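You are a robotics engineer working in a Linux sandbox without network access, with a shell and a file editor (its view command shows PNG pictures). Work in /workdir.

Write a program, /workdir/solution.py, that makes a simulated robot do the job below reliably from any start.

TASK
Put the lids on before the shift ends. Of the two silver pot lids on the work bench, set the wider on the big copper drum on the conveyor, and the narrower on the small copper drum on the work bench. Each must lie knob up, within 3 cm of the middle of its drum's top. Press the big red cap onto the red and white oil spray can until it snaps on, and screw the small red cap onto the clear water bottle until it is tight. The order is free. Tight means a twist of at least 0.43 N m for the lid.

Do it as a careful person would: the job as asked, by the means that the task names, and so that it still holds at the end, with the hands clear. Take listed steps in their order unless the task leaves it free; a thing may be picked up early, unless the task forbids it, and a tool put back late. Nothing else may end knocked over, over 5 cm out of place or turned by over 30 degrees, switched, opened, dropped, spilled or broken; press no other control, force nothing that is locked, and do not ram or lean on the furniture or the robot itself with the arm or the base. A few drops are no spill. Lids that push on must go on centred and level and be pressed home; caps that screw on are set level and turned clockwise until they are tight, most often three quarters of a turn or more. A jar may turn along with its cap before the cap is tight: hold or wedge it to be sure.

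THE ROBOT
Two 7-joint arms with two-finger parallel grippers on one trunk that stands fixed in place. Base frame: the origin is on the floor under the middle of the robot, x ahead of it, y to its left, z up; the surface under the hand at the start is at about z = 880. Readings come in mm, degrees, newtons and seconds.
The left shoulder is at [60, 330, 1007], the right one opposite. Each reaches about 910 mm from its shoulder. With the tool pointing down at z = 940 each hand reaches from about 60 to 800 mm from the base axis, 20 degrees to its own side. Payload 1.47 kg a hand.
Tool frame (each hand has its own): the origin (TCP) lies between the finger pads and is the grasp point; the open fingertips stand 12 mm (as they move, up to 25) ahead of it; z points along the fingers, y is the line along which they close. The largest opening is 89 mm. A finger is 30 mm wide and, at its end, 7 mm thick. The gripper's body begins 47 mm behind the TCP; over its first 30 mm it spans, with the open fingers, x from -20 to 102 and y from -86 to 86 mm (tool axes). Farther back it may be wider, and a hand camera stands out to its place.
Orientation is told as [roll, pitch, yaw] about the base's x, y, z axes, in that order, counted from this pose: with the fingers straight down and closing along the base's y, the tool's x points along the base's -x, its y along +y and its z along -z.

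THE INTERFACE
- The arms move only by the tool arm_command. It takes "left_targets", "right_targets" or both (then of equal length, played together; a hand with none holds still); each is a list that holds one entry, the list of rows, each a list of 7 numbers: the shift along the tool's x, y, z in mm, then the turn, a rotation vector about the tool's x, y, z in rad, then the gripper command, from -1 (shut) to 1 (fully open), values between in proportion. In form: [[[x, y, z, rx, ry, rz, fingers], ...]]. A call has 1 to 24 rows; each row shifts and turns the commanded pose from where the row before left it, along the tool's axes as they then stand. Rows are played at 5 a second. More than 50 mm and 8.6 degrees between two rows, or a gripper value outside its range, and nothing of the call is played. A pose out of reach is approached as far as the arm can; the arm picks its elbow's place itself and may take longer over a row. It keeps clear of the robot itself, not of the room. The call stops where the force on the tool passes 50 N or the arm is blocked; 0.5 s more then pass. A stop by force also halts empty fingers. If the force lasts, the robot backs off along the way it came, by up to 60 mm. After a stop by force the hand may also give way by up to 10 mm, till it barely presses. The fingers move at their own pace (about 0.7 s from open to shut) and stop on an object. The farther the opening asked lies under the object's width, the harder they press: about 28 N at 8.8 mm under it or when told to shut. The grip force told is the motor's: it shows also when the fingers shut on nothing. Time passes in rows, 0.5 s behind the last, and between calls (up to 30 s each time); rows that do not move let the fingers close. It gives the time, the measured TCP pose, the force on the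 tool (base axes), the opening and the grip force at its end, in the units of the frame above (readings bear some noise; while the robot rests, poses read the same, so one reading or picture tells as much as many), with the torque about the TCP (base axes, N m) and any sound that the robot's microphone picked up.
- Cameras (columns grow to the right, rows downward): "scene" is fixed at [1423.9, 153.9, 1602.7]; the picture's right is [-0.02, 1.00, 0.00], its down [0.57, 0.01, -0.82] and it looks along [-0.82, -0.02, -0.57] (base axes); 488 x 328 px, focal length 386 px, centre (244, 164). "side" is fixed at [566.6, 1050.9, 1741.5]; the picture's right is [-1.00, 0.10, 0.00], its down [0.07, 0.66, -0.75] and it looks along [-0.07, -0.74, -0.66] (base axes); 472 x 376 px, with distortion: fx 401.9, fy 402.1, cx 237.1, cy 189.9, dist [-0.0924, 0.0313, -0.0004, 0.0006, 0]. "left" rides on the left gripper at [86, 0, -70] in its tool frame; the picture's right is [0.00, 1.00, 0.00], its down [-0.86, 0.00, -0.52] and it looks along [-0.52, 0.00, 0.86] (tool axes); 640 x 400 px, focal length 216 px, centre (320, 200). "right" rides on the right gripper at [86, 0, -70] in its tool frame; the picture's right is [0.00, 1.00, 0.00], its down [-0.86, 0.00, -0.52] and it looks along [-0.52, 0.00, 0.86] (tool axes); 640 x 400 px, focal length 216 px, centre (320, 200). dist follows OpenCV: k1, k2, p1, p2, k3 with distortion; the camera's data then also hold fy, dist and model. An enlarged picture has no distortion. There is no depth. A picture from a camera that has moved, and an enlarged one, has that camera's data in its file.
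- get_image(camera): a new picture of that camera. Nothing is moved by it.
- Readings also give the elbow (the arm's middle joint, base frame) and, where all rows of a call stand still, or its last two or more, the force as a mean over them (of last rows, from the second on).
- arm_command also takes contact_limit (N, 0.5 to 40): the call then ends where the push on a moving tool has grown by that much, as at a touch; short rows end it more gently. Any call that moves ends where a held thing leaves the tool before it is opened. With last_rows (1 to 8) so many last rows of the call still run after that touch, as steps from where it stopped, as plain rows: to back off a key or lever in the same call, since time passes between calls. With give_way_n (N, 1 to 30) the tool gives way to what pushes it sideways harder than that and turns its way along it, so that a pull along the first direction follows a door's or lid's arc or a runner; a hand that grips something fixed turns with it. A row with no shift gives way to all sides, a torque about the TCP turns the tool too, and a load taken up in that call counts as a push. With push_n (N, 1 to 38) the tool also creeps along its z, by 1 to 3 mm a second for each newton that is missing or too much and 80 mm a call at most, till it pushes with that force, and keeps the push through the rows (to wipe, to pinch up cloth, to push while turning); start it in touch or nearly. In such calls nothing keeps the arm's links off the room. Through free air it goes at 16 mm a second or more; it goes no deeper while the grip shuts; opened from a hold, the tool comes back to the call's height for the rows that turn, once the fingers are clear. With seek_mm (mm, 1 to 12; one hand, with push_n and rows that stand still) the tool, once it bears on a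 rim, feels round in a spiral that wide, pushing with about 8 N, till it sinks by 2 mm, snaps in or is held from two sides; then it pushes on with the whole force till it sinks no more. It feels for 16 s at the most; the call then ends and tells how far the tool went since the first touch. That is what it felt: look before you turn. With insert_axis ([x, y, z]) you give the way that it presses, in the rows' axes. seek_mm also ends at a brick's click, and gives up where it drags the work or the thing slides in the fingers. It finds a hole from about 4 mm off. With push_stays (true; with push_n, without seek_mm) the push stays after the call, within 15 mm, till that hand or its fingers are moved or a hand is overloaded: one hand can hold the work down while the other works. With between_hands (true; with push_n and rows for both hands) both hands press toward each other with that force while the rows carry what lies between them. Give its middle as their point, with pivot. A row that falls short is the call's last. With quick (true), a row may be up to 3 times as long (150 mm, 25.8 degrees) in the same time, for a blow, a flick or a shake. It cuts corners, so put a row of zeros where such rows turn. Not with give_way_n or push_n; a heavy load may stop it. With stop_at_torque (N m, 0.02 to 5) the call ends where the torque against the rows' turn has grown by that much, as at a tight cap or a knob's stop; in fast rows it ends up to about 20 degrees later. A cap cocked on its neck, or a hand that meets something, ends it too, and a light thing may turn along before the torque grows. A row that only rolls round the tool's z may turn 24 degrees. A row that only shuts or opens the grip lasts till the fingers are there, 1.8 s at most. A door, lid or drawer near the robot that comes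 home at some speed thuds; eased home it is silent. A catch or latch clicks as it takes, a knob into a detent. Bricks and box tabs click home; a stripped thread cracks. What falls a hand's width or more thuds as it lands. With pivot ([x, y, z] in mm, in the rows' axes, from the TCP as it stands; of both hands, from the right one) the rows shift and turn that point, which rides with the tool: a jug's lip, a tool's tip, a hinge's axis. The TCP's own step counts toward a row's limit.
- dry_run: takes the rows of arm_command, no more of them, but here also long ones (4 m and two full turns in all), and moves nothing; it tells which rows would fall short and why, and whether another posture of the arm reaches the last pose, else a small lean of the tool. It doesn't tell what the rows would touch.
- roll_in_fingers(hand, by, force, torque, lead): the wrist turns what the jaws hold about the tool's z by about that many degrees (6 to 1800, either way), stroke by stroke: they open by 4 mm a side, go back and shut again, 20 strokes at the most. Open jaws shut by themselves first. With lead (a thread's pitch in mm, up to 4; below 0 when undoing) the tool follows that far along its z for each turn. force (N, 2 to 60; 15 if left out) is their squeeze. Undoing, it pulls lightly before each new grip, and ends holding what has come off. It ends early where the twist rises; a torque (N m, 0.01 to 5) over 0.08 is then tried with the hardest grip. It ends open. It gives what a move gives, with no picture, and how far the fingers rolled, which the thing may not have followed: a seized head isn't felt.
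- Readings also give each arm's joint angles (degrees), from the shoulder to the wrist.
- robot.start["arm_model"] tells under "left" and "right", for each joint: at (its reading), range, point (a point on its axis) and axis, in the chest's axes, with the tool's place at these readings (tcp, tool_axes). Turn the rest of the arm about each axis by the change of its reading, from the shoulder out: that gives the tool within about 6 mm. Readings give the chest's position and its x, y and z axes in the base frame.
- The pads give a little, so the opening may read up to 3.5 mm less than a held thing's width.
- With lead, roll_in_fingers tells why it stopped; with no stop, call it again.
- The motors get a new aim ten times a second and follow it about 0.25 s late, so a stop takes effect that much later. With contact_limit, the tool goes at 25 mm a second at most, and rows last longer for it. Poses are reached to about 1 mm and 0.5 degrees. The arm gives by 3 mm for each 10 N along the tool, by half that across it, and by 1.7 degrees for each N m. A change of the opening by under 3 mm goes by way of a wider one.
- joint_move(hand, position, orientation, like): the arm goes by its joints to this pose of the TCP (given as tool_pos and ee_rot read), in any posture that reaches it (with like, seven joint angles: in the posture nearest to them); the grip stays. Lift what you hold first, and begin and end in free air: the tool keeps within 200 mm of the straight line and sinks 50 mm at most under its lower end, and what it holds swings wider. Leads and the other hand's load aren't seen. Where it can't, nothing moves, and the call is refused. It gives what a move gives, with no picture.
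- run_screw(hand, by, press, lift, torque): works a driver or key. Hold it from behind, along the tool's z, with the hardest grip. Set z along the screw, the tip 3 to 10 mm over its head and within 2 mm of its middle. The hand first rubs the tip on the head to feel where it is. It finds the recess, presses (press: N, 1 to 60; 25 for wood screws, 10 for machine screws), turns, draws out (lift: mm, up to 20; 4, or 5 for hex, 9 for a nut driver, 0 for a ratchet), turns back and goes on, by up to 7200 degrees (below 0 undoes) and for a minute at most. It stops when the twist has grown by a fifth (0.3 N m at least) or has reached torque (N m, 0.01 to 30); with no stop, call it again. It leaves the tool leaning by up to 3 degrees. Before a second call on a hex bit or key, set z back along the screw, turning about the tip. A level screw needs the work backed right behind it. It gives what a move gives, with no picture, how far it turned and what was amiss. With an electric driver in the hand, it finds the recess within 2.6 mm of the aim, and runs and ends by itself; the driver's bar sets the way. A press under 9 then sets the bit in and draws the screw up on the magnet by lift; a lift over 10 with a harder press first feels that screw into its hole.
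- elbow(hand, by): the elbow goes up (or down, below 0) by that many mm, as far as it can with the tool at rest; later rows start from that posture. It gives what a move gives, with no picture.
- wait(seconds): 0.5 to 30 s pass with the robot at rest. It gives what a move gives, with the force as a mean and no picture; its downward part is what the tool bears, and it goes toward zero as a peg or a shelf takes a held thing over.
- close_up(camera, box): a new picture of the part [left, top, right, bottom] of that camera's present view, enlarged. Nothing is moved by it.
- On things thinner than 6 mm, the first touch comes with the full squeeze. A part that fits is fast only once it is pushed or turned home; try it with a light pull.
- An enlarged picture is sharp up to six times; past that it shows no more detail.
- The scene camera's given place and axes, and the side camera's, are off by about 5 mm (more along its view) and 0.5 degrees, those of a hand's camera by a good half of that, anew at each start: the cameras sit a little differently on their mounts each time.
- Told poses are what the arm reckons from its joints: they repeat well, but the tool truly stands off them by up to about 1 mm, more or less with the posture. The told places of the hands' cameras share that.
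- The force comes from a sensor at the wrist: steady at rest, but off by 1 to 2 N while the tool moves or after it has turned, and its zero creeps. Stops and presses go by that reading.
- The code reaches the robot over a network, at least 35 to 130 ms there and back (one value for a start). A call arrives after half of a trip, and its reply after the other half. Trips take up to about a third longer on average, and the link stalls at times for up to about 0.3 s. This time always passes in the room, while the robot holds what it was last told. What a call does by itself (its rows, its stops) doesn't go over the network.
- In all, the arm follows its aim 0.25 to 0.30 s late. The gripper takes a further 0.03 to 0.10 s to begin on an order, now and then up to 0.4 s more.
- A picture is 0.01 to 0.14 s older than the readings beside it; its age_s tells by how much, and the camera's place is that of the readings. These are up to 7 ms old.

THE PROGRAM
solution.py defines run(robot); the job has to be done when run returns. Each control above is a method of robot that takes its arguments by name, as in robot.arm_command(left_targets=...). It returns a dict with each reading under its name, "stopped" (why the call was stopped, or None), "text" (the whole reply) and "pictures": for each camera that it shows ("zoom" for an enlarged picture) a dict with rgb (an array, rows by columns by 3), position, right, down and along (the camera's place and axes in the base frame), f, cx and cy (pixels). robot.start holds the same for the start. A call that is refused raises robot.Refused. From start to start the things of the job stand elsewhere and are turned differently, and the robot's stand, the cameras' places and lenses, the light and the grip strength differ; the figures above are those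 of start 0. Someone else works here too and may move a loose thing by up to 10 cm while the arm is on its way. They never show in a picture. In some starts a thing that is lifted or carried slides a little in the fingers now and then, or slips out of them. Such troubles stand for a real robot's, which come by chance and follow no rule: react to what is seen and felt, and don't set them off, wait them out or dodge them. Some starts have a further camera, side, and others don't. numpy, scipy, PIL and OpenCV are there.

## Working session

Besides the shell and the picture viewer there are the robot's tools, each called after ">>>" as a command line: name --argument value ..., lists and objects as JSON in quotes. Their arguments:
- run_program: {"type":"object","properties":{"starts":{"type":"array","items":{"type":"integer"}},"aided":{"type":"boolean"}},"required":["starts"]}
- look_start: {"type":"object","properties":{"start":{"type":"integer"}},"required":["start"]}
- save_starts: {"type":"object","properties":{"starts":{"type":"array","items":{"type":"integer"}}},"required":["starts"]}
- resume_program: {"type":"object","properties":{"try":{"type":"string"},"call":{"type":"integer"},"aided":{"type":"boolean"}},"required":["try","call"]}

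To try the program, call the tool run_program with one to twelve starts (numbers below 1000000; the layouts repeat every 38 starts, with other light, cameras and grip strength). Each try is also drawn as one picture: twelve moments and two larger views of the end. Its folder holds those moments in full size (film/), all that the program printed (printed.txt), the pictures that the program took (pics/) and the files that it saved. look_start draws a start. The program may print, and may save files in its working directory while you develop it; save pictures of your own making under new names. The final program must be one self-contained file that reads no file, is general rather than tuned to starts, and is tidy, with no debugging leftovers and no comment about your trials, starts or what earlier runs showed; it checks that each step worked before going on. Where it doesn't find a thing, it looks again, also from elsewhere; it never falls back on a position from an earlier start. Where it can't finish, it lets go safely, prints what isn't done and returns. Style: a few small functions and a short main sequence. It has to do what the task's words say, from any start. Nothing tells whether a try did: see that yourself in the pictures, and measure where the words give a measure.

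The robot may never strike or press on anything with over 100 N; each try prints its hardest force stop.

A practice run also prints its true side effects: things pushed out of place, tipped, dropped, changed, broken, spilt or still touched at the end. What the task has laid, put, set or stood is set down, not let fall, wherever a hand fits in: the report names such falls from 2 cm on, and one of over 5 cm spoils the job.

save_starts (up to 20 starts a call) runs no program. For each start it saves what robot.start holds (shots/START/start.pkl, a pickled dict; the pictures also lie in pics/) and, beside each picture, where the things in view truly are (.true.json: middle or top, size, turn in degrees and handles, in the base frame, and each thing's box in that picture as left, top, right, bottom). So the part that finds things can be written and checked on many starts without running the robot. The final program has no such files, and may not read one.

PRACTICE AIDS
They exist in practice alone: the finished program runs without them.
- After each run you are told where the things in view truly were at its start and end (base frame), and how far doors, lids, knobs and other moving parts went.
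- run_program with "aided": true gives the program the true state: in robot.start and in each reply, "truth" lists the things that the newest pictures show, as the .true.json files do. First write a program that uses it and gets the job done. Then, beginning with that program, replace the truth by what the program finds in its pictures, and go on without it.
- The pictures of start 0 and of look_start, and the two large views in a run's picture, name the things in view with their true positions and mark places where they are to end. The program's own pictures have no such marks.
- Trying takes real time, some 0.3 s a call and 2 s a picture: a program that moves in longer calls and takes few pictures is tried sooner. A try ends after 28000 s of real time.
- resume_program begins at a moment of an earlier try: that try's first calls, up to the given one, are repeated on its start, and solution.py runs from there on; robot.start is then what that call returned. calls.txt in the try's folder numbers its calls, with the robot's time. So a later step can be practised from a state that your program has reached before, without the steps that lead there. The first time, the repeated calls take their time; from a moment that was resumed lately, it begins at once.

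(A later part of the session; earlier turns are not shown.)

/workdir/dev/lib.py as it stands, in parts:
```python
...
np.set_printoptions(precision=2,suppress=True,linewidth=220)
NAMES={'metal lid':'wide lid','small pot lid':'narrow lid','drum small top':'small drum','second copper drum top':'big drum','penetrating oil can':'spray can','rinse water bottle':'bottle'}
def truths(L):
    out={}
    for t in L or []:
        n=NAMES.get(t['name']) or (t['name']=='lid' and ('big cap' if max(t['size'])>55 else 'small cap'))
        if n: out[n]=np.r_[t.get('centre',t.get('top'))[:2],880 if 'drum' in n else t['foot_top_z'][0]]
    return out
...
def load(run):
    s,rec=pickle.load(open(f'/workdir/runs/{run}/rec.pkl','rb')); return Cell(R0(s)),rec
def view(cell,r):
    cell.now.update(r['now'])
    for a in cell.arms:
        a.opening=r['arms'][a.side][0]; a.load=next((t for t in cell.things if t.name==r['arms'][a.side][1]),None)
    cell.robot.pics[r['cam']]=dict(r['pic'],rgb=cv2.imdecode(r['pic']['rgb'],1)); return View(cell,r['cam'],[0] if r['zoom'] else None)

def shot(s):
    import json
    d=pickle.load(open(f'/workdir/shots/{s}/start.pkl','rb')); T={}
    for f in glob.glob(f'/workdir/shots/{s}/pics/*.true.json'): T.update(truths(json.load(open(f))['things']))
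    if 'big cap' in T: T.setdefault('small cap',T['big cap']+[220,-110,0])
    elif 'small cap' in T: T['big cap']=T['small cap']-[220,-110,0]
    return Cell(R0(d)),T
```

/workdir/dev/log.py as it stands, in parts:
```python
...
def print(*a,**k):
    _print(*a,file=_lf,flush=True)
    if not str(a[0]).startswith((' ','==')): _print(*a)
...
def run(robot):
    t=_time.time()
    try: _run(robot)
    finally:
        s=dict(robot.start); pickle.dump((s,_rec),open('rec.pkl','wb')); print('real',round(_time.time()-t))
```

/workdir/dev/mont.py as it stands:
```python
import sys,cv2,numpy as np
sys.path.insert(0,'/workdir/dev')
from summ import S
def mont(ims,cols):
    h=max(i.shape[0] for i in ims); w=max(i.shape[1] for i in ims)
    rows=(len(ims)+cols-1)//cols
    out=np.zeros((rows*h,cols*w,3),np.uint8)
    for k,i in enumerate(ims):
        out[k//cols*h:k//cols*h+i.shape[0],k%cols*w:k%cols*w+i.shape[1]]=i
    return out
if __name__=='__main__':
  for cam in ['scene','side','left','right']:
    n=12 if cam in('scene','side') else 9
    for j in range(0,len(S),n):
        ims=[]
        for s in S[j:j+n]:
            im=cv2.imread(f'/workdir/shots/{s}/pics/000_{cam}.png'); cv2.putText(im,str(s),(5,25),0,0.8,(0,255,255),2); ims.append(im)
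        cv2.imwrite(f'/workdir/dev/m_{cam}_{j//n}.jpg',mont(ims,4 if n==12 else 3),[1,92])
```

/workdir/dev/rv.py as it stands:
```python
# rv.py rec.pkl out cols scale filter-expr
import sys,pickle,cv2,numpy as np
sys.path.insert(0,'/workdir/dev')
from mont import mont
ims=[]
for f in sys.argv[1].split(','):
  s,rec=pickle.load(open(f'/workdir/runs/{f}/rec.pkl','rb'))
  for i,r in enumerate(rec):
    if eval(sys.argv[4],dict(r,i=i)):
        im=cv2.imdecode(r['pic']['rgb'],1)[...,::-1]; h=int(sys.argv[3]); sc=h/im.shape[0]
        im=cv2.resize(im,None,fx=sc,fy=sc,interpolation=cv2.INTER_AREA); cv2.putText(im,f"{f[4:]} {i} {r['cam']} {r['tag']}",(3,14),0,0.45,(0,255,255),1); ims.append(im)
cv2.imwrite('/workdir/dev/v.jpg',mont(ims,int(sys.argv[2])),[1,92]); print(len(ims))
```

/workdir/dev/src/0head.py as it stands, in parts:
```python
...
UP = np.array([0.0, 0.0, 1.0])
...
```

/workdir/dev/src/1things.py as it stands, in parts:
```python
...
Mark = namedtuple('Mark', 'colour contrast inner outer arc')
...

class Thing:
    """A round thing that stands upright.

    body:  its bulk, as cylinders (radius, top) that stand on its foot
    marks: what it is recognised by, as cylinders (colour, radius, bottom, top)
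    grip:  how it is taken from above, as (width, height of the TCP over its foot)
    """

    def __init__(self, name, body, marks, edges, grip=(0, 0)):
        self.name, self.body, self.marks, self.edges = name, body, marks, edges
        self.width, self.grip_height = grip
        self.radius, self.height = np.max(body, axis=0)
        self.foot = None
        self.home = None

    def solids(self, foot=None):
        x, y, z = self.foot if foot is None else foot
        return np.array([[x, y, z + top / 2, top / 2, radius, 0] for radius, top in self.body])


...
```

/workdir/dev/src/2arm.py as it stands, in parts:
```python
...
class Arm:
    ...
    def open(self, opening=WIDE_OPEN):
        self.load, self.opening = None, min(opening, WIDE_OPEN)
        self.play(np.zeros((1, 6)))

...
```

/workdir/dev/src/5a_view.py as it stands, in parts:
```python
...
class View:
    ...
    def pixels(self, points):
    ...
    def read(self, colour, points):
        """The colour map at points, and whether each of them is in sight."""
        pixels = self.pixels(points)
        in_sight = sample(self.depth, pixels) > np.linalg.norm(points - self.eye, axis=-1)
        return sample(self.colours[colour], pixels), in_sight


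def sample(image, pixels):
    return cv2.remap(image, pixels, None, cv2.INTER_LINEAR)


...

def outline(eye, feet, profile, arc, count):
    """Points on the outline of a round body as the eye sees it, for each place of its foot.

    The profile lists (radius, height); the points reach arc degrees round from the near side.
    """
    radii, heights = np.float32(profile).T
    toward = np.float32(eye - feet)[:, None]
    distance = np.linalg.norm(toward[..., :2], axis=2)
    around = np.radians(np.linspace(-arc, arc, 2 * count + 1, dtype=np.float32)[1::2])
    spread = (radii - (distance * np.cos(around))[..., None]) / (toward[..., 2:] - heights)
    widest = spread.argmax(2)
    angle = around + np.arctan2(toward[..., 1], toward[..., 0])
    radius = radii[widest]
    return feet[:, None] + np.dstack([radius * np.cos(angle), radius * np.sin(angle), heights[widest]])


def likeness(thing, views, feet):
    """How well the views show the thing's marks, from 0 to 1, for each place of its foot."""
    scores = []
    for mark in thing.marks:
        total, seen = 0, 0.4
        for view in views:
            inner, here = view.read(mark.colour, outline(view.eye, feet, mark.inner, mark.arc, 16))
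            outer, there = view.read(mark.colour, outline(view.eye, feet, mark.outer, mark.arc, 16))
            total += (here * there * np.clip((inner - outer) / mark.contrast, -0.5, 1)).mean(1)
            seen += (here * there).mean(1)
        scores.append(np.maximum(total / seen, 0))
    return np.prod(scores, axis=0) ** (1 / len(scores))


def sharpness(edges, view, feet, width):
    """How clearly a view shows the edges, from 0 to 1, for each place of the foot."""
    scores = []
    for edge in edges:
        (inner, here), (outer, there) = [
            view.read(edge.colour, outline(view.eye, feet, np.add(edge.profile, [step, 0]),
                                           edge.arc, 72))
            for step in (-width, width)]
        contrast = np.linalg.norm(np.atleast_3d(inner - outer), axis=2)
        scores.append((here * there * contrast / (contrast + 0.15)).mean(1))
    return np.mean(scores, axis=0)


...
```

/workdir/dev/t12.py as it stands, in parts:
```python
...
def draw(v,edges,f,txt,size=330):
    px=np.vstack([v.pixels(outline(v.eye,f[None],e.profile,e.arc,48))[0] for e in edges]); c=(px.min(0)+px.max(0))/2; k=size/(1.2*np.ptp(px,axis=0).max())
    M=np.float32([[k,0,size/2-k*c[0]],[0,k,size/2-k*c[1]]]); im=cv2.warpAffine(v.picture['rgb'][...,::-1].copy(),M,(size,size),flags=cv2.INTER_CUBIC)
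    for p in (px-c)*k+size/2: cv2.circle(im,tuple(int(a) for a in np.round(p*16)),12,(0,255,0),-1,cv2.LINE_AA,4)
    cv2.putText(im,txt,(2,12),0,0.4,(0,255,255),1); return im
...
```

>>> run_program --starts '[51,52,53,54,55,56,57,58,59,60,61,62]' --aided true

```text
start 51: the program ran to its end; ended at 30 s after 24 calls; force stops 0; side effects: none; picture: runs/015_start51/film.png
truly, at the start (base frame, mm): metal lid middle [549.0, 5.0, 911.0], turned -82.0 degrees; second copper drum top top [912.0, -170.0, 1024.0], turned -79.0 degrees; small pot lid middle [243.0, 144.0, 911.0], turned -156.0 degrees; drum small top top [560.0, 250.0, 1000.0], turned -130.0 degrees; penetrating oil can middle [227.0, -104.0, 961.0], turned -151.0 degrees; rinse water bottle middle [413.0, -413.0, 1001.0], turned -21.0 degrees; lid middle [330.0, -120.0, 903.0], turned -90.0 degrees; small copper drum middle [560.0, 250.0, 940.0], turned -90.0 degrees
truly, at the end (base frame, mm): metal lid middle [549.0, 5.0, 911.0], turned -82.0 degrees; second copper drum top top [912.0, -170.0, 1024.0], turned -79.0 degrees; small pot lid middle [243.0, 144.0, 911.0], turned -156.0 degrees; drum small top top [560.0, 250.0, 1000.0], turned -130.0 degrees; penetrating oil can middle [227.0, -104.0, 961.0], turned -151.0 degrees; rinse water bottle middle [413.0, -413.0, 1001.0], turned -21.0 degrees; small copper drum middle [560.0, 250.0, 940.0], turned -90.0 degrees; sanding block middle [520.0, 470.0, 895.0], turned -10.0 degrees; bolt middle [438.0, 550.0, 889.0], turned -90.0 degrees
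[  2. -13. -14.  76.  -4. 116.  81.] [  2. -13. -14.  76.  -4. 116.  81.] 0.9 None
[ 18. -14. -26.  75.  -7. 117.  85.] [ -1. -13. -12.  76.  -3. 117.  81.] 1.2 None
real 30

start 52: the program ran to its end; ended at 30 s after 24 calls; force stops 0; side effects: none; picture: runs/015_start52/film.png
truly, at the start (base frame, mm): metal lid middle [596.0, -18.0, 911.0], turned -52.0 degrees; second copper drum top top [899.0, -67.0, 1024.0], turned 67.0 degrees; small pot lid middle [364.0, 169.0, 911.0], turned -58.0 degrees; drum small top top [610.0, 300.0, 1000.0], turned -130.0 degrees; penetrating oil can middle [284.0, 6.0, 961.0], turned -8.0 degrees; rinse water bottle middle [265.0, -98.0, 1001.0], turned -159.0 degrees; small copper drum middle [610.0, 300.0, 940.0], turned -90.0 degrees; lid middle [380.0, -70.0, 903.0], turned -90.0 degrees
truly, at the end (base frame, mm): metal lid middle [596.0, -18.0, 911.0], turned -52.0 degrees; second copper drum top top [899.0, -67.0, 1024.0], turned 67.0 degrees; small pot lid middle [364.0, 169.0, 911.0], turned -58.0 degrees; drum small top top [610.0, 300.0, 1000.0], turned -130.0 degrees; penetrating oil can middle [284.0, 6.0, 961.0], turned -8.0 degrees; rinse water bottle middle [265.0, -98.0, 1001.0], turned -159.0 degrees; small copper drum middle [610.0, 300.0, 940.0], turned -90.0 degrees; sanding block middle [570.0, 520.0, 895.0], turned -10.0 degrees; bolt middle [488.0, 600.0, 889.0], turned -90.0 degrees
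[ 18. -15. -26.  76.  -7. 117.  85.] [ -1. -13. -12.  76.  -3. 116.  81.] 1.2 None
[  6. -13. -18.  76.  -4. 117.  82.] [  1. -13. -14.  76.  -3. 117.  81.] 1.0 None
real 32

start 53: the program ran to its end; ended at 29 s after 24 calls; force stops 0; side effects: none; picture: runs/015_start53/film.png
truly, at the start (base frame, mm): metal lid middle [547.0, -11.0, 911.0], turned 175.0 degrees; second copper drum top top [883.0, -109.0, 1024.0], turned -97.0 degrees; small pot lid middle [248.0, 263.0, 911.0], turned 45.0 degrees; drum small top top [510.0, 216.0, 1000.0], turned -124.0 degrees; penetrating oil can middle [343.0, 43.0, 961.0], turned 85.0 degrees; rinse water bottle middle [231.0, -212.0, 1001.0], turned 107.0 degrees; lid middle [330.0, -120.0, 903.0], turned -90.0 degrees; small copper drum middle [510.0, 216.0, 940.0], turned -84.0 degrees
truly, at the end (base frame, mm): metal lid middle [547.0, -11.0, 911.0], turned 175.0 degrees; second copper drum top top [883.0, -109.0, 1024.0], turned -97.0 degrees; small pot lid middle [248.0, 263.0, 911.0], turned 45.0 degrees; drum small top top [510.0, 216.0, 1000.0], turned -124.0 degrees; penetrating oil can middle [343.0, 43.0, 961.0], turned 85.0 degrees; rinse water bottle middle [231.0, -212.0, 1001.0], turned 107.0 degrees; small copper drum middle [510.0, 216.0, 940.0], turned -84.0 degrees; sanding block middle [520.0, 470.0, 895.0], turned -10.0 degrees; bolt middle [438.0, 550.0, 889.0], turned -90.0 degrees
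[ -0. -13. -13.  76.  -3. 117.  81.] [ -0. -13. -13.  76.  -3. 117.  81.] 0.9 None
[  1. -13. -14.  76.  -3. 117.  81.] [  1. -13. -14.  76.  -3. 117.  81.] 0.9 None
real 30

start 54: the program ran to its end; ended at 31 s after 24 calls; force stops 0; side effects: none; picture: runs/015_start54/film.png
truly, at the start (base frame, mm): metal lid middle [557.0, 10.0, 911.0], turned -80.0 degrees; second copper drum top top [877.0, 107.0, 1024.0], turned 97.0 degrees; small pot lid middle [340.0, 358.0, 911.0], turned -49.0 degrees; drum small top top [560.0, 350.0, 1000.0], turned -130.0 degrees; penetrating oil can middle [240.0, 135.0, 961.0], turned -152.0 degrees; rinse water bottle middle [258.0, -166.0, 1001.0], turned -146.0 degrees; lid middle [330.0, -20.0, 903.0], turned -90.0 degrees; small copper drum middle [560.0, 350.0, 940.0], turned -90.0 degrees; lid middle [550.0, -130.0, 891.0], turned -90.0 degrees
truly, at the end (base frame, mm): metal lid middle [557.0, 10.0, 911.0], turned -80.0 degrees; second copper drum top top [877.0, 107.0, 1024.0], turned 97.0 degrees; small pot lid middle [340.0, 358.0, 911.0], turned -49.0 degrees; drum small top top [560.0, 350.0, 1000.0], turned -130.0 degrees; penetrating oil can middle [240.0, 135.0, 961.0], turned -152.0 degrees; rinse water bottle middle [258.0, -166.0, 1001.0], turned -146.0 degrees; small copper drum middle [560.0, 350.0, 940.0], turned -90.0 degrees; sanding block middle [520.0, 570.0, 895.0], turned -10.0 degrees
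[ 25. -15. -31.  75.  -9. 118.  86.] [ -1. -13. -13.  75.  -3. 117.  80.] 1.4 None
[  3. -13. -15.  76.  -4. 117.  81.] [  3. -13. -15.  76.  -4. 117.  81.] 1.0 None
real 34

start 55: the program ran to its end; ended at 32 s after 25 calls; force stops 0; side effects: none; picture: runs/015_start55/film.png
truly, at the start (base frame, mm): metal lid middle [568.0, -146.0, 911.0], turned -107.0 degrees; second copper drum top top [923.0, -182.0, 1024.0], turned -168.0 degrees; small pot lid middle [295.0, 234.0, 911.0], turned 27.0 degrees; drum small top top [560.0, 150.0, 1000.0], turned -130.0 degrees; penetrating oil can middle [291.0, 35.0, 961.0], turned 8.0 degrees; rinse water bottle middle [233.0, -236.0, 1001.0], turned -157.0 degrees; bolt middle [438.0, 450.0, 889.0], turned -90.0 degrees; sanding block middle [520.0, 370.0, 895.0], turned -10.0 degrees; bolt middle [438.0, 540.0, 889.0], turned -83.0 degrees; polish tin middle [515.0, 520.0, 893.0], turned -80.0 degrees; nut middle [595.0, 330.0, 884.0], turned -70.0 degrees; nut middle [595.0, 295.0, 884.0], turned -90.0 degrees; small copper drum middle [560.0, 150.0, 940.0], turned -90.0 degrees; lid middle [330.0, -220.0, 903.0], turned -90.0 degrees; hand brush middle [650.0, 470.0, 919.0], turned -87.0 degrees; ink pad middle [393.0, 725.0, 888.0], turned 0.0 degrees
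truly, at the end (base frame, mm): metal lid middle [568.0, -146.0, 911.0], turned -107.0 degrees; second copper drum top top [923.0, -182.0, 1024.0], turned -168.0 degrees; small pot lid middle [295.0, 234.0, 911.0], turned 27.0 degrees; drum small top top [560.0, 150.0, 1000.0], turned -130.0 degrees; penetrating oil can middle [291.0, 35.0, 961.0], turned 8.0 degrees; rinse water bottle middle [233.0, -236.0, 1001.0], turned -157.0 degrees; bolt middle [438.0, 450.0, 889.0], turned -90.0 degrees; bolt middle [438.0, 540.0, 889.0], turned -83.0 degrees; sanding block middle [520.0, 370.0, 895.0], turned -10.0 degrees; polish tin middle [515.0, 520.0, 893.0], turned -80.0 degrees; lid middle [330.0, -220.0, 903.0], turned -90.0 degrees; lid middle [550.0, -330.0, 891.0], turned -90.0 degrees; hand brush middle [650.0, 470.0, 919.0], turned -87.0 degrees
[ 44. -19. -41.  75. -14. 119.  92.] [ -1. -13. -13.  76.  -3. 117.  80.] 1.7 None
[ 27. -16. -31.  76. -10. 117.  87.] [ -0. -13. -12.  76.  -4. 116.  81.] 1.3 None
real 32

start 56: the program ran to its end; ended at 29 s after 24 calls; force stops 0; side effects: none; picture: runs/015_start56/film.png
truly, at the start (base frame, mm): metal lid middle [529.0, -20.0, 911.0], turned -127.0 degrees; second copper drum top top [896.0, -82.0, 1024.0], turned 177.0 degrees; small pot lid middle [275.0, 380.0, 911.0], turned -165.0 degrees; drum small top top [510.0, 248.0, 1000.0], turned -43.0 degrees; penetrating oil can middle [427.0, -239.0, 961.0], turned 13.0 degrees; rinse water bottle middle [228.0, -333.0, 1001.0], turned 10.0 degrees; small copper drum middle [510.0, 248.0, 940.0], turned -3.0 degrees; lid middle [330.0, -120.0, 903.0], turned -90.0 degrees
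truly, at the end (base frame, mm): metal lid middle [529.0, -20.0, 911.0], turned -127.0 degrees; second copper drum top top [896.0, -82.0, 1024.0], turned 177.0 degrees; small pot lid middle [275.0, 380.0, 911.0], turned -165.0 degrees; drum small top top [510.0, 248.0, 1000.0], turned -43.0 degrees; penetrating oil can middle [427.0, -239.0, 961.0], turned 13.0 degrees; rinse water bottle middle [228.0, -333.0, 1001.0], turned 10.0 degrees; small copper drum middle [510.0, 248.0, 940.0], turned -3.0 degrees; sanding block middle [520.0, 470.0, 895.0], turned -10.0 degrees; bolt middle [438.0, 550.0, 889.0], turned -90.0 degrees
[ -4. -13. -10.  76.  -3. 117.  80.] [ -4. -13. -10.  76.  -3. 117.  80.] 0.8 None
[ -1. -13. -12.  76.  -3. 117.  81.] [ -1. -13. -12.  76.  -3. 117.  81.] 0.9 None
real 31

start 57: the program ran to its end; ended at 31 s after 24 calls; force stops 0; side effects: none; picture: runs/015_start57/film.png
truly, at the start (base frame, mm): metal lid middle [555.0, 129.0, 911.0], turned -46.0 degrees; second copper drum top top [915.0, 59.0, 1024.0], turned 159.0 degrees; small pot lid middle [339.0, 408.0, 911.0], turned -77.0 degrees; drum small top top [560.0, 450.0, 1000.0], turned -130.0 degrees; penetrating oil can middle [237.0, 208.0, 961.0], turned -171.0 degrees; rinse water bottle middle [303.0, -87.0, 1001.0], turned 167.0 degrees; lid middle [330.0, 80.0, 903.0], turned -90.0 degrees; lid middle [550.0, -30.0, 891.0], turned -90.0 degrees; small copper drum middle [560.0, 450.0, 940.0], turned -90.0 degrees
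truly, at the end (base frame, mm): metal lid middle [555.0, 129.0, 911.0], turned -46.0 degrees; second copper drum top top [915.0, 59.0, 1024.0], turned 159.0 degrees; small pot lid middle [339.0, 408.0, 911.0], turned -77.0 degrees; drum small top top [560.0, 450.0, 1000.0], turned -130.0 degrees; penetrating oil can middle [237.0, 208.0, 961.0], turned -171.0 degrees; rinse water bottle middle [303.0, -87.0, 1001.0], turned 167.0 degrees; small copper drum middle [560.0, 450.0, 940.0], turned -90.0 degrees
[ 14. -14. -23.  76.  -6. 117.  84.] [ -0. -13. -13.  76.  -3. 116.  81.] 1.2 None
[  2. -12. -15.  75.  -4. 117.  81.] [  2. -12. -15.  75.  -4. 117.  81.] 0.9 None
real 33

start 58: the program ran to its end; ended at 29 s after 24 calls; force stops 0; side effects: none; picture: runs/015_start58/film.png
truly, at the start (base frame, mm): metal lid middle [550.0, 17.0, 911.0], turned -78.0 degrees; second copper drum top top [882.0, -129.0, 1024.0], turned 156.0 degrees; small pot lid middle [354.0, 301.0, 911.0], turned -177.0 degrees; drum small top top [560.0, 300.0, 1000.0], turned -130.0 degrees; penetrating oil can middle [321.0, 64.0, 961.0], turned -54.0 degrees; rinse water bottle middle [397.0, -326.0, 1001.0], turned -45.0 degrees; small copper drum middle [560.0, 300.0, 940.0], turned -90.0 degrees; lid middle [330.0, -70.0, 903.0], turned -90.0 degrees
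truly, at the end (base frame, mm): metal lid middle [550.0, 17.0, 911.0], turned -78.0 degrees; second copper drum top top [882.0, -129.0, 1024.0], turned 156.0 degrees; small pot lid middle [354.0, 301.0, 911.0], turned -177.0 degrees; drum small top top [560.0, 300.0, 1000.0], turned -130.0 degrees; penetrating oil can middle [321.0, 64.0, 961.0], turned -54.0 degrees; rinse water bottle middle [397.0, -326.0, 1001.0], turned -45.0 degrees; small copper drum middle [560.0, 300.0, 940.0], turned -90.0 degrees; sanding block middle [520.0, 520.0, 895.0], turned -10.0 degrees; bolt middle [438.0, 600.0, 889.0], turned -90.0 degrees
[ 16. -14. -24.  76.  -7. 117.  84.] [  3. -13. -15.  76.  -4. 117.  81.] 1.2 None
[  2. -13. -14.  76.  -4. 117.  81.] [  2. -13. -14.  76.  -4. 117.  81.] 0.9 None
real 31

start 59: the program ran to its end; ended at 30 s after 24 calls; force stops 0; side effects: none; picture: runs/015_start59/film.png
truly, at the start (base frame, mm): metal lid middle [605.0, -57.0, 911.0], turned 87.0 degrees; second copper drum top top [890.0, -253.0, 1024.0], turned 1.0 degrees; small pot lid middle [299.0, 85.0, 911.0], turned -71.0 degrees; drum small top top [586.0, 170.0, 1000.0], turned 54.0 degrees; penetrating oil can middle [304.0, -65.0, 961.0], turned -78.0 degrees; rinse water bottle middle [414.0, -347.0, 1001.0], turned -29.0 degrees; small copper drum middle [586.0, 170.0, 940.0], turned 94.0 degrees; lid middle [380.0, -170.0, 903.0], turned -90.0 degrees
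truly, at the end (base frame, mm): metal lid middle [605.0, -57.0, 911.0], turned 87.0 degrees; second copper drum top top [890.0, -253.0, 1024.0], turned 1.0 degrees; small pot lid middle [299.0, 85.0, 911.0], turned -71.0 degrees; drum small top top [586.0, 170.0, 1000.0], turned 54.0 degrees; penetrating oil can middle [304.0, -65.0, 961.0], turned -78.0 degrees; rinse water bottle middle [414.0, -347.0, 1001.0], turned -29.0 degrees; bolt middle [488.0, 500.0, 889.0], turned -90.0 degrees; sanding block middle [570.0, 420.0, 895.0], turned -10.0 degrees; bolt middle [488.0, 590.0, 889.0], turned -83.0 degrees
[ -2. -13. -12.  76.  -3. 116.  81.] [ -2. -13. -12.  76.  -3. 116.  81.] 0.8 None
[  7. -14. -18.  76.  -5. 116.  83.] [  3. -14. -15.  76.  -4. 116.  82.] 1.1 None
real 32

start 60: the program ran to its end; ended at 29 s after 24 calls; force stops 0; side effects: none; picture: runs/015_start60/film.png
truly, at the start (base frame, mm): metal lid middle [544.0, 160.0, 911.0], turned 6.0 degrees; second copper drum top top [935.0, 156.0, 1024.0], turned 53.0 degrees; small pot lid middle [318.0, 367.0, 911.0], turned 133.0 degrees; drum small top top [562.0, 474.0, 1000.0], turned -50.0 degrees; penetrating oil can middle [270.0, 139.0, 961.0], turned 118.0 degrees; rinse water bottle middle [366.0, -16.0, 1001.0], turned 98.0 degrees; lid middle [380.0, 130.0, 903.0], turned -90.0 degrees; small copper drum middle [562.0, 474.0, 940.0], turned -10.0 degrees; lid middle [600.0, 20.0, 891.0], turned -90.0 degrees
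truly, at the end (base frame, mm): metal lid middle [544.0, 160.0, 911.0], turned 6.0 degrees; second copper drum top top [935.0, 156.0, 1024.0], turned 53.0 degrees; small pot lid middle [318.0, 367.0, 911.0], turned 133.0 degrees; drum small top top [562.0, 474.0, 1000.0], turned -50.0 degrees; penetrating oil can middle [270.0, 139.0, 961.0], turned 118.0 degrees; rinse water bottle middle [366.0, -16.0, 1001.0], turned 98.0 degrees; small copper drum middle [562.0, 474.0, 940.0], turned -10.0 degrees
[ 34. -17. -36.  76. -11. 118.  89.] [ -1. -13. -12.  76.  -3. 116.  81.] 1.5 None
[  4. -13. -16.  76.  -4. 117.  82.] [ -0. -13. -12.  76.  -3. 117.  81.] 1.0 None
real 29

start 61: the program ran to its end; ended at 29 s after 24 calls; force stops 0; side effects: none; picture: runs/015_start61/film.png
truly, at the start (base frame, mm): metal lid middle [606.0, -195.0, 911.0], turned 90.0 degrees; second copper drum top top [910.0, -252.0, 1024.0], turned -63.0 degrees; small pot lid middle [342.0, 196.0, 911.0], turned -12.0 degrees; drum small top top [610.0, 100.0, 1000.0], turned -130.0 degrees; penetrating oil can middle [461.0, -125.0, 961.0], turned 82.0 degrees; rinse water bottle middle [332.0, -526.0, 1001.0], turned 129.0 degrees; small copper drum middle [610.0, 100.0, 940.0], turned -90.0 degrees; lid middle [380.0, -270.0, 903.0], turned -90.0 degrees; nut middle [645.0, 245.0, 884.0], turned -90.0 degrees
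truly, at the end (base frame, mm): metal lid middle [606.0, -195.0, 911.0], turned 90.0 degrees; second copper drum top top [910.0, -252.0, 1024.0], turned -63.0 degrees; small pot lid middle [342.0, 196.0, 911.0], turned -12.0 degrees; drum small top top [610.0, 100.0, 1000.0], turned -130.0 degrees; penetrating oil can middle [461.0, -125.0, 961.0], turned 82.0 degrees; rinse water bottle middle [332.0, -526.0, 1001.0], turned 129.0 degrees; lid middle [380.0, -270.0, 903.0], turned -90.0 degrees; bolt middle [488.0, 400.0, 889.0], turned -90.0 degrees; bolt middle [488.0, 490.0, 889.0], turned -83.0 degrees; polish tin middle [565.0, 470.0, 893.0], turned -80.0 degrees; sanding block middle [570.0, 320.0, 895.0], turned -10.0 degrees; lid middle [600.0, -380.0, 891.0], turned -90.0 degrees
[  0. -13. -13.  76.  -3. 117.  81.] [  0. -13. -13.  76.  -3. 117.  81.] 0.8 None
[ 28. -16. -32.  76. -10. 117.  87.] [ -1. -13. -12.  76.  -3. 116.  81.] 1.4 None
real 29

start 62: the program ran to its end; ended at 29 s after 24 calls; force stops 0; side effects: none; picture: runs/015_start62/film.png
truly, at the start (base frame, mm): metal lid middle [610.0, -87.0, 911.0], turned -1.0 degrees; second copper drum top top [937.0, -161.0, 1024.0], turned 130.0 degrees; small pot lid middle [320.0, 217.0, 911.0], turned 175.0 degrees; drum small top top [593.0, 186.0, 1000.0], turned -27.0 degrees; penetrating oil can middle [343.0, -214.0, 961.0], turned -127.0 degrees; rinse water bottle middle [425.0, -364.0, 1001.0], turned -97.0 degrees; small copper drum middle [593.0, 186.0, 940.0], turned 13.0 degrees; lid middle [380.0, -120.0, 903.0], turned -90.0 degrees
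truly, at the end (base frame, mm): metal lid middle [610.0, -87.0, 911.0], turned -1.0 degrees; second copper drum top top [937.0, -161.0, 1024.0], turned 130.0 degrees; small pot lid middle [320.0, 217.0, 911.0], turned 175.0 degrees; drum small top top [593.0, 186.0, 1000.0], turned -27.0 degrees; penetrating oil can middle [343.0, -214.0, 961.0], turned -127.0 degrees; rinse water bottle middle [425.0, -364.0, 1001.0], turned -97.0 degrees; bolt middle [488.0, 550.0, 889.0], turned -90.0 degrees; sanding block middle [570.0, 470.0, 895.0], turned -10.0 degrees; small copper drum middle [593.0, 186.0, 940.0], turned 13.0 degrees
[ -4. -13. -10.  76.  -3. 117.  80.] [ -4. -13. -10.  76.  -3. 117.  80.] 0.8 None
[ 15. -14. -24.  76.  -6. 117.  84.] [ -0. -13. -13.  76.  -3. 117.  81.] 1.1 None
real 30
```

```bash
cd /workdir/dev
python3 - <<'E'
s=open('src/1things.py').read()
a=s.index("Mark = "); b=s.index("class Thing")
s=s[:a]+'''Mark = namedtuple('Mark', 'colour contrast angles inner outer')
Edge = namedtuple('Edge', 'profile colour arc', defaults=('any', 180))


def around(arc, count):
    """Angles spread evenly over arc degrees to both sides."""
    return np.linspace(-arc, arc, 2 * count + 1)[1::2]


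def patch(colour, contrast, radius, bottom, top):
    """The mark of a squat cylinder that has more of a colour than what is behind it."""
    inset = min(5, (top - bottom) / 2)
    return Mark(colour, contrast, around(180, 16),
                [(radius - 7, bottom + inset), (radius - 7, top - inset)],
                [(radius + 7, bottom - inset), (radius + 7, top + inset)])


def column(colour, contrast, radius, bottom, top):
    """The mark of a tall cylinder that has more of a colour than what is beside it."""
    heights = np.linspace(bottom, top, 16)
    return Mark(colour, contrast, [-85, 85] * 8,
                [[(radius - 8, h)] for h in heights], [[(radius + 8, h)] for h in heights])


def band(colour, contrast, radius, height, beside):
    """The mark of a band that has more of a colour than the height beside it."""
    return Mark(colour, contrast, around(80, 16), [(radius, height)], [(radius, beside)])


'''+s[b:]
open('src/1things.py','w').write(s)
s=open('src/5a_view.py').read()
a=s.index("def outline"); b=s.index("def likeness")
s=s[:a]+'''def outline(eye, feet, angles, profile):
    """Points on the outline of a round body as the eye sees it, for each place of its foot.

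    The profile lists (radius, height); the angles count from the side that faces the eye.
    """
    angles, profile = np.radians(np.float32(angles)), np.float32(profile)
    profile = np.broadcast_to(profile, (len(angles), *profile.shape[-2:]))
    toward = np.float32(eye - feet)[:, None]
    nearer = np.linalg.norm(toward[..., :2], axis=2) * np.cos(angles)
    spread = (profile[..., 0] - nearer[..., None]) / (toward[..., 2:] - profile[..., 1])
    radius, height = profile[np.arange(len(angles)), spread.argmax(2)].transpose(2, 0, 1)
    turn = angles + np.arctan2(toward[..., 1], toward[..., 0])
    return feet[:, None] + np.dstack([radius * np.cos(turn), radius * np.sin(turn), height])


'''+s[b:]
s=s.replace("outline(view.eye, feet, mark.inner, mark.arc, 16)","outline(view.eye, feet, mark.angles, mark.inner)").replace("outline(view.eye, feet, mark.outer, mark.arc, 16)","outline(view.eye, feet, mark.angles, mark.outer)")
s=s.replace("""outline(view.eye, feet, np.add(edge.profile, [step, 0]),
                                           edge.arc, 72))""","""outline(view.eye, feet, around(edge.arc, 72),
                                           np.add(edge.profile, [step, 0])))""")
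open('src/5a_view.py','w').write(s)
s=open('t12.py').read().replace("outline(v.eye,f[None],e.profile,e.arc,48)","outline(v.eye,f[None],around(e.arc,48),e.profile)"); open('t12.py','w').write(s)
s=open('lib.py').read()
s+='''
def alltruth(cell,rec):
    T=truths(cell.robot.start.get('truth'))
    for r in rec[:10]: T={**truths(r['truth']),**T}
    if 'big cap' in T: T.setdefault('small cap',T['big cap']+[220,-110,0])
    elif 'small cap' in T: T['big cap']=T['small cap']-[220,-110,0]
    return T
def crop(v,f,h,txt,w=80):
    e=v.eye-f-h/2*UP; e/=np.linalg.norm(e); r=np.cross(UP,e); r/=np.linalg.norm(r); u=np.cross(e,r)
    a,b=np.meshgrid(np.arange(-w,w,1.),np.arange(130,-130,-1.)); im=sample(v.picture['rgb'],v.pixels(f+h/2*UP+a[...,None]*r+b[...,None]*u))[...,::-1].copy()
    cv2.putText(im,txt,(2,12),0,0.4,(0,255,255),1); return im
import os
LOOK=sorted(r for r in os.listdir('/workdir/runs') if r[:3] in('014','015'))
'''
open('lib.py','w').write(s)
E
cat > t9.py <<'E'
from lib import *
from multiprocessing import Pool
cv2.setNumThreads(1)
x,y=np.meshgrid(np.arange(130,1030,10.),np.arange(-700,900,10.)); G=np.float32(np.c_[x.ravel(),y.ravel(),0*x.ravel()+880])
def one(run):
    cell,rec=load(run); T=alltruth(cell,rec); vs=[view(cell,r) for r in rec if eval(sys.argv[1],dict(r))]; o=run[9:]
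    if len(sys.argv)>2: exec(sys.argv[2])
    for t in cell.things:
        sc=likeness(t,vs,G)*((G[:,0]<820)|(t.name=='big drum'))
        for u in cell.things:
            if u.foot is not None: sc[np.linalg.norm(G-u.foot,axis=1)<0.8*(u.radius+t.radius)]=0
        b=G[sc.argmax()]; t.foot=b; sec=sc[np.linalg.norm(G-b,axis=1)>40].max()
        e=np.linalg.norm(b-T[t.name]) if t.name in T else -1
        o+=f" | {sc.max():.2f} {sec:.2f} {e:3.0f}{'!' if e>20 else ' '}"
    return o.replace(' 0.',' .')
t=time.time(); print([t.name for t in shot(0)[0].things])
with Pool(2) as p: print('\n'.join(p.map(one,LOOK)))
print(time.time()-t)
E
export OMP_NUM_THREADS=1; python3 t9.py "tag=='ready' and cam!='side'" "cell.can.marks[0]=column('white',.4,33,30,125)"; python3 rv.py 014_start38,015_start55 3 330 "tag!='start'"
```

```text
['big drum', 'small drum', 'wide lid', 'narrow lid', 'bottle', 'spray can', 'big cap', 'small cap']
38 | .67 .30   6  | .65 .23   0  | .51 .30   3  | .63 .42   4  | .62 .29   7  | .53 .25   3  | .73 .29   0  | .84 .30   0 
39 | .54 .26   6  | .60 .22   5  | .58 .28  10  | .61 .32   5  | .68 .23   8  | .61 .32   8  | .62 .28  10  | .87 .30  10 
40 | .73 .26   0  | .83 .23   8  | .68 .26   6  | .78 .27   2  | .35 .17   4  | .71 .37   3  | .66 .24  10  | .86 .29   0 
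41 | .56 .29   9  | .57 .28  10  | .37 .27   6  | .57 .30  11  | .21 .20 287! | .50 .29  14  | .66 .27  10  | .70 .39  10 
42 | .64 .33   8  | .59 .29  10  | .42 .31   7  | .66 .28   8  | .50 .30   3  | .78 .32   4  | .68 .27   0  | .87 .41   0 
44 | .64 .30  11  | .79 .25   0  | .58 .32   5  | .74 .32   1  | .53 .21   6  | .38 .34   6  | .56 .36   0  | .85 .31   0 
45 | .73 .25   9  | .73 .21  10  | .70 .34   7  | .74 .28   7  | .38 .13  20! | .56 .27  11  | .82 .21   0  | .82 .30   0 
46 | .68 .22   7  | .60 .18   5  | .66 .30   8  | .69 .26   6  | .32 .14  10  | .49 .22  19  | .71 .26   0  | .74 .22   0 
47 | .48 .37  13  | .55 .22   4  | .50 .32  15  | .64 .38  11  | .42 .14   2  | .61 .33   9  | .64 .30   0  | .68 .27   0 
48 | .66 .26   8  | .64 .21   8  | .64 .29   9  | .71 .31   5  | .41 .25   7  | .52 .31  14  | .82 .26  10  | .88 .34  10 
49 | .65 .24   2  | .63 .18   3  | .59 .27   3  | .79 .32   4  | .38 .17   5  | .80 .25   1  | .64 .22  10  | .85 .30   0 
50 | .68 .30   1  | .76 .26   0  | .57 .30   3  | .56 .29   4  | .52 .42 489! | .63 .26   3  | .69 .27  10  | .79 .39  10 
51 | .52 .30  20! | .77 .21   0  | .54 .35   5  | .68 .28   5  | .32 .13  37! | .78 .29   7  | .83 .26  10  | .79 .36  10 
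52 | .69 .26   3  | .71 .22  10  | .71 .30   6  | .66 .31   4  | .47 .16   5  | .35 .34   7  | .72 .33  10  | .77 .40   0 
53 | .65 .26  11  | .78 .21   6  | .55 .27  11  | .67 .26   9  | .32 .16  28! | .72 .28   4  | .62 .25  10  | .75 .25  10 
54 | .59 .27   4  | .78 .20   0  | .54 .27  10  | .69 .29   2  | .27 .15  33! | .50 .28   5  | .67 .23   0  | .66 .22   0 
55 | .75 .26   7  | .63 .25  10  | .62 .27   4  | .50 .32   8  | .25 .10  17  | .37 .27  10  | .61 .26  10  | .75 .39   0 
56 | .67 .26   9  | .77 .19   8  | .62 .30  10  | .72 .27   5  | .47 .12  17  | .73 .29  11  | .82 .27  10  | .80 .24  10 
57 | .78 .29   5  | .68 .41   0  | .65 .39   5  | .60 .38   2  | .48 .25   4  | .70 .25   4  | .67 .21   0  | .87 .24   0 
58 | .68 .24   2  | .74 .23   0  | .62 .32  10  | .43 .35   4  | .31 .19   5  | .78 .32   6  | .59 .23   0  | .82 .32   0 
59 | .60 .25  12  | .56 .25   6  | .69 .36   6  | .56 .31  10  | .35 .10   5  | .70 .33   6  | .74 .37  10  | .75 .38  14 
60 | .67 .32   8  | .53 .20   4  | .63 .30   4  | .54 .32   4  | .57 .13   6  | .63 .36   1  | .58 .31  10  | .75 .30   0 
61 | .75 .22   2  | .80 .23   0  | .51 .29   6  | .69 .32   4  | .42 .13   6  | .72 .32   5  | .81 .39   0  | .88 .28   0 
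62 | .61 .23  11  | .62 .26   8  | .46 .29   7  | .58 .33  10  | .28 .23 300! | .47 .35   7  | .53 .25   0  | .62 .35  10 
17.99689221382141
12
```

View /workdir/dev/v.jpg

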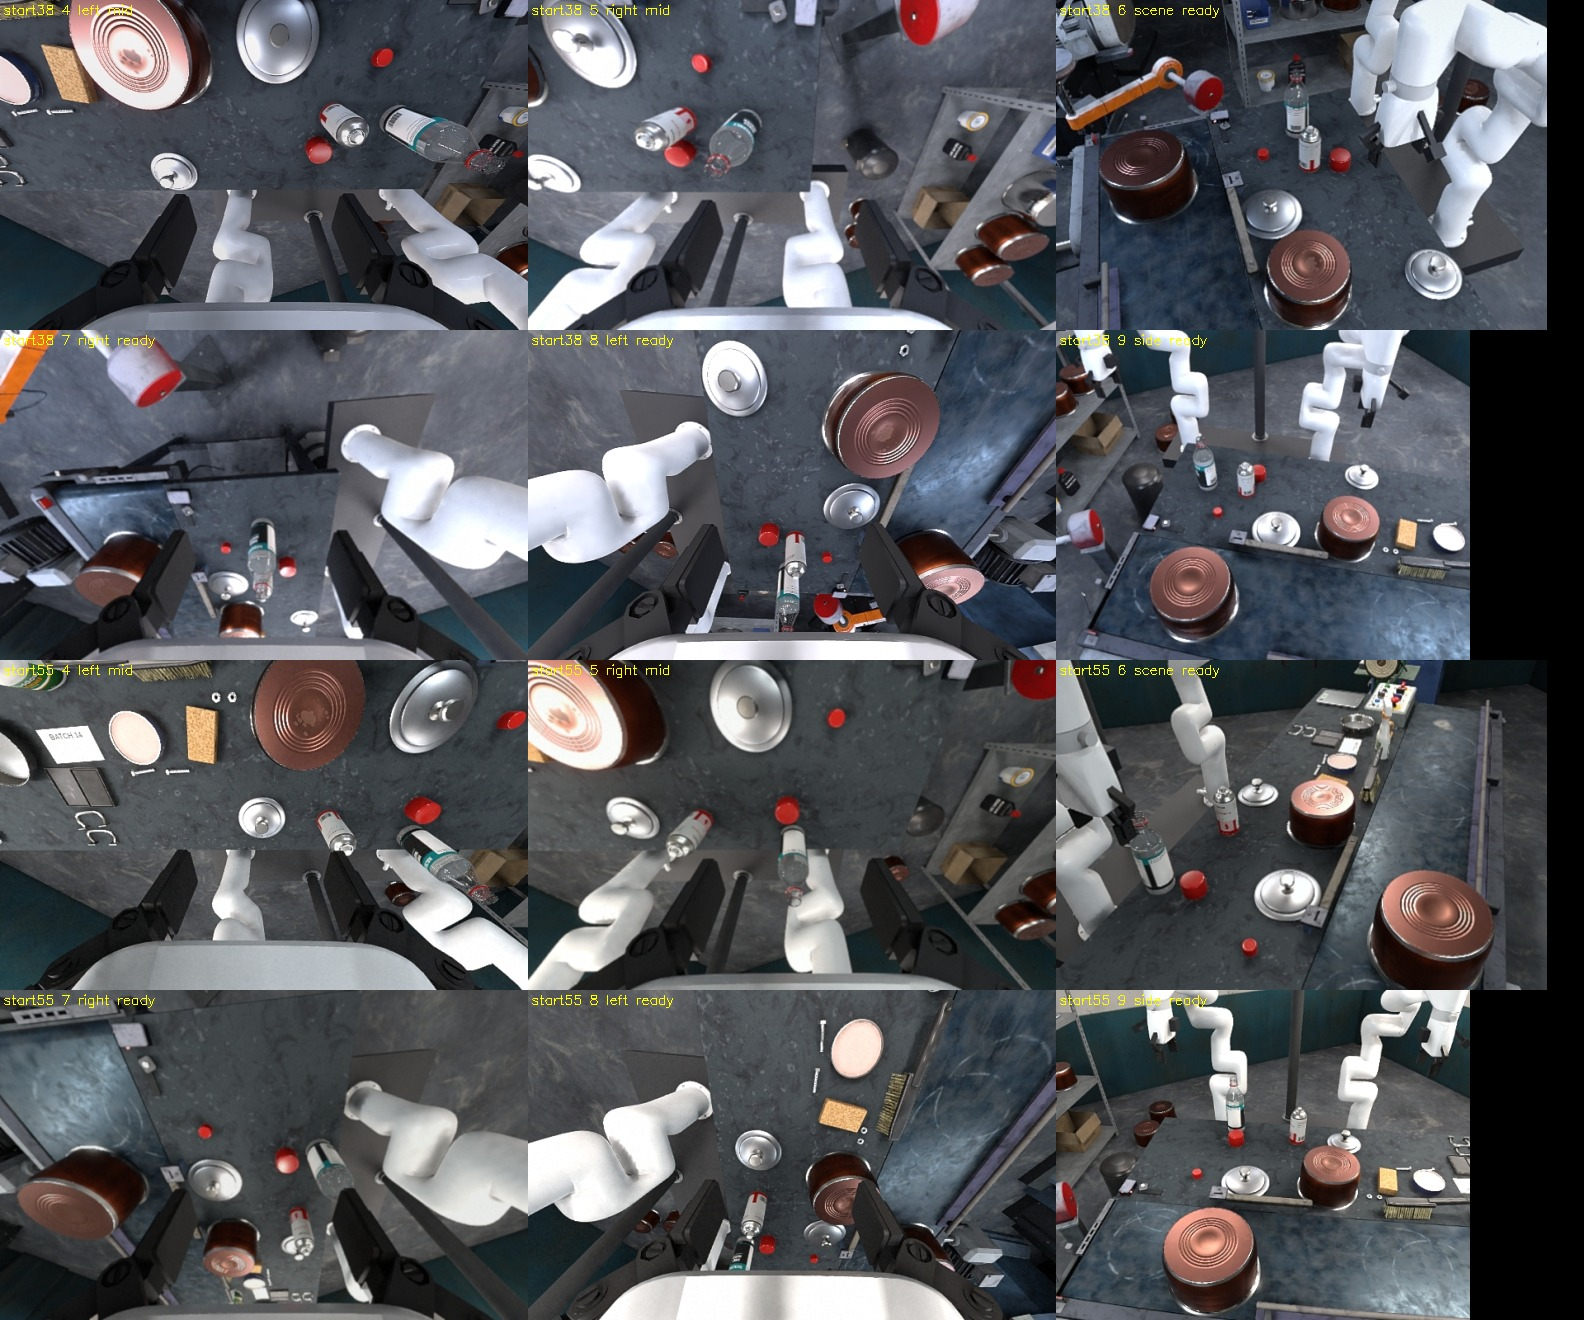

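```bash
cd /workdir/dev; export OMP_NUM_THREADS=1; python3 t9.py "cam!='side'" "cell.can.marks[0]=column('white',.4,33,30,125)" | cut -c1-140; cat > t10.py <<'E'
from lib import *
ims=[]
for s in sys.argv[1].split(','):
    cell,rec=load(next(r for r in LOOK if r.endswith(s))); T=alltruth(cell,rec); t=next(t for t in cell.things if t.name==sys.argv[2])
    ims+=[crop(view(cell,r),T[t.name],t.height,f"{s} {r['cam']} {r['tag']}",60) for r in rec[4:]]
cv2.imwrite('v.jpg',mont(ims,12),[1,93])
E
python3 t10.py 41,50,51,54,62,53 bottle
```

```text
['big drum', 'small drum', 'wide lid', 'narrow lid', 'bottle', 'spray can', 'big cap', 'small cap']
38 | .72 .30   6  | .76 .23   0  | .71 .28   3  | .71 .31   4  | .53 .26   7  | .60 .22   3  | .85 .28   0  | .89 .39   0 
39 | .61 .31   6  | .61 .21   5  | .68 .30  10  | .62 .34   5  | .59 .18   8  | .54 .24   8  | .80 .23  10  | .79 .31   0 
40 | .79 .32   0  | .84 .22   3  | .83 .28   6  | .85 .27   2  | .36 .15   4  | .72 .30   3  | .80 .27   0  | .94 .37   0 
41 | .56 .27  11  | .64 .19  10  | .55 .27   4  | .66 .30   4  | .34 .16   5  | .49 .30   4  | .80 .30   0  | .77 .26   0 
42 | .71 .34   9  | .71 .23  14  | .62 .30   3  | .75 .27   8  | .54 .23   3  | .71 .31   6  | .87 .27   0  | .82 .40   0 
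44 | .62 .30  11  | .84 .20   0  | .67 .29   5  | .84 .30   1  | .46 .13   6  | .47 .33   6  | .78 .33   0  | .91 .37   0 
45 | .76 .29   9  | .76 .19   2  | .81 .31   3  | .78 .37   7  | .47 .08   2  | .47 .28   7  | .92 .25   0  | .90 .24   0 
46 | .65 .29   7  | .69 .23   5  | .66 .32   6  | .72 .31   6  | .38 .19  12  | .49 .27   9  | .82 .26   0  | .83 .27   0 
47 | .56 .34  13  | .63 .20   4  | .60 .33   6  | .62 .35   7  | .48 .11   2  | .66 .25   2  | .81 .28   0  | .77 .37   0 
48 | .73 .30   8  | .69 .18   2  | .67 .29   6  | .68 .30   5  | .43 .20   3  | .52 .22   7  | .89 .25   0  | .92 .32   0 
49 | .65 .26   2  | .76 .19   3  | .76 .30   3  | .85 .32   4  | .46 .16   5  | .78 .26   1  | .68 .22   0  | .94 .26   0 
50 | .74 .33   1  | .78 .22   0  | .68 .26   3  | .66 .28   4  | .43 .41 489! | .67 .30   3  | .81 .27   0  | .87 .35   0 
51 | .53 .29  10  | .84 .20   0  | .71 .33   5  | .81 .28   5  | .37 .31   4  | .65 .30   7  | .91 .25   0  | .86 .41   0 
52 | .78 .29   3  | .69 .22   0  | .82 .29   6  | .78 .35   4  | .46 .12   5  | .42 .30   6  | .82 .25   0  | .86 .30   0 
53 | .73 .27  11  | .79 .19   6  | .67 .26   7  | .74 .34   9  | .48 .16   2  | .71 .23   4  | .75 .22   0  | .81 .23   0 
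54 | .69 .27   4  | .77 .19   0  | .68 .26   3  | .76 .33   2  | .26 .16  23! | .45 .27   5  | .80 .27   0  | .78 .23   0 
55 | .81 .29   7  | .65 .22  10  | .68 .28   4  | .56 .37   8  | .31 .09   8  | .43 .18  10  | .75 .24   0  | .83 .27   0 
56 | .75 .29   9  | .76 .19   2  | .80 .28   1  | .79 .33   5  | .42 .14   7  | .67 .31   3  | .87 .24   0  | .83 .28   0 
57 | .86 .31   5  | .74 .25   0  | .79 .31   5  | .68 .29   2  | .57 .32   4  | .70 .31   4  | .85 .22   0  | .93 .24   0 
58 | .71 .28   8  | .79 .19  10  | .73 .29   3  | .59 .35   4  | .42 .20   5  | .68 .28   6  | .81 .23   0  | .90 .30   0 
59 | .62 .26   7  | .60 .25   6  | .78 .33   6  | .73 .33   5  | .40 .16   5  | .72 .35   6  | .85 .32   0  | .83 .39   0 
60 | .73 .37   6  | .61 .21   4  | .81 .28   4  | .73 .33   4  | .55 .32   6  | .61 .28   1  | .82 .32   0  | .91 .34   0 
61 | .82 .25   2  | .83 .21   0  | .60 .29   8  | .79 .35   4  | .63 .12   6  | .62 .22   5  | .88 .24   0  | .92 .22   0 
62 | .65 .25  11  | .72 .20   8  | .58 .30   3  | .66 .35   3  | .29 .26 300! | .37 .29   7  | .72 .28   0  | .72 .29   0 
44.117133140563965
```

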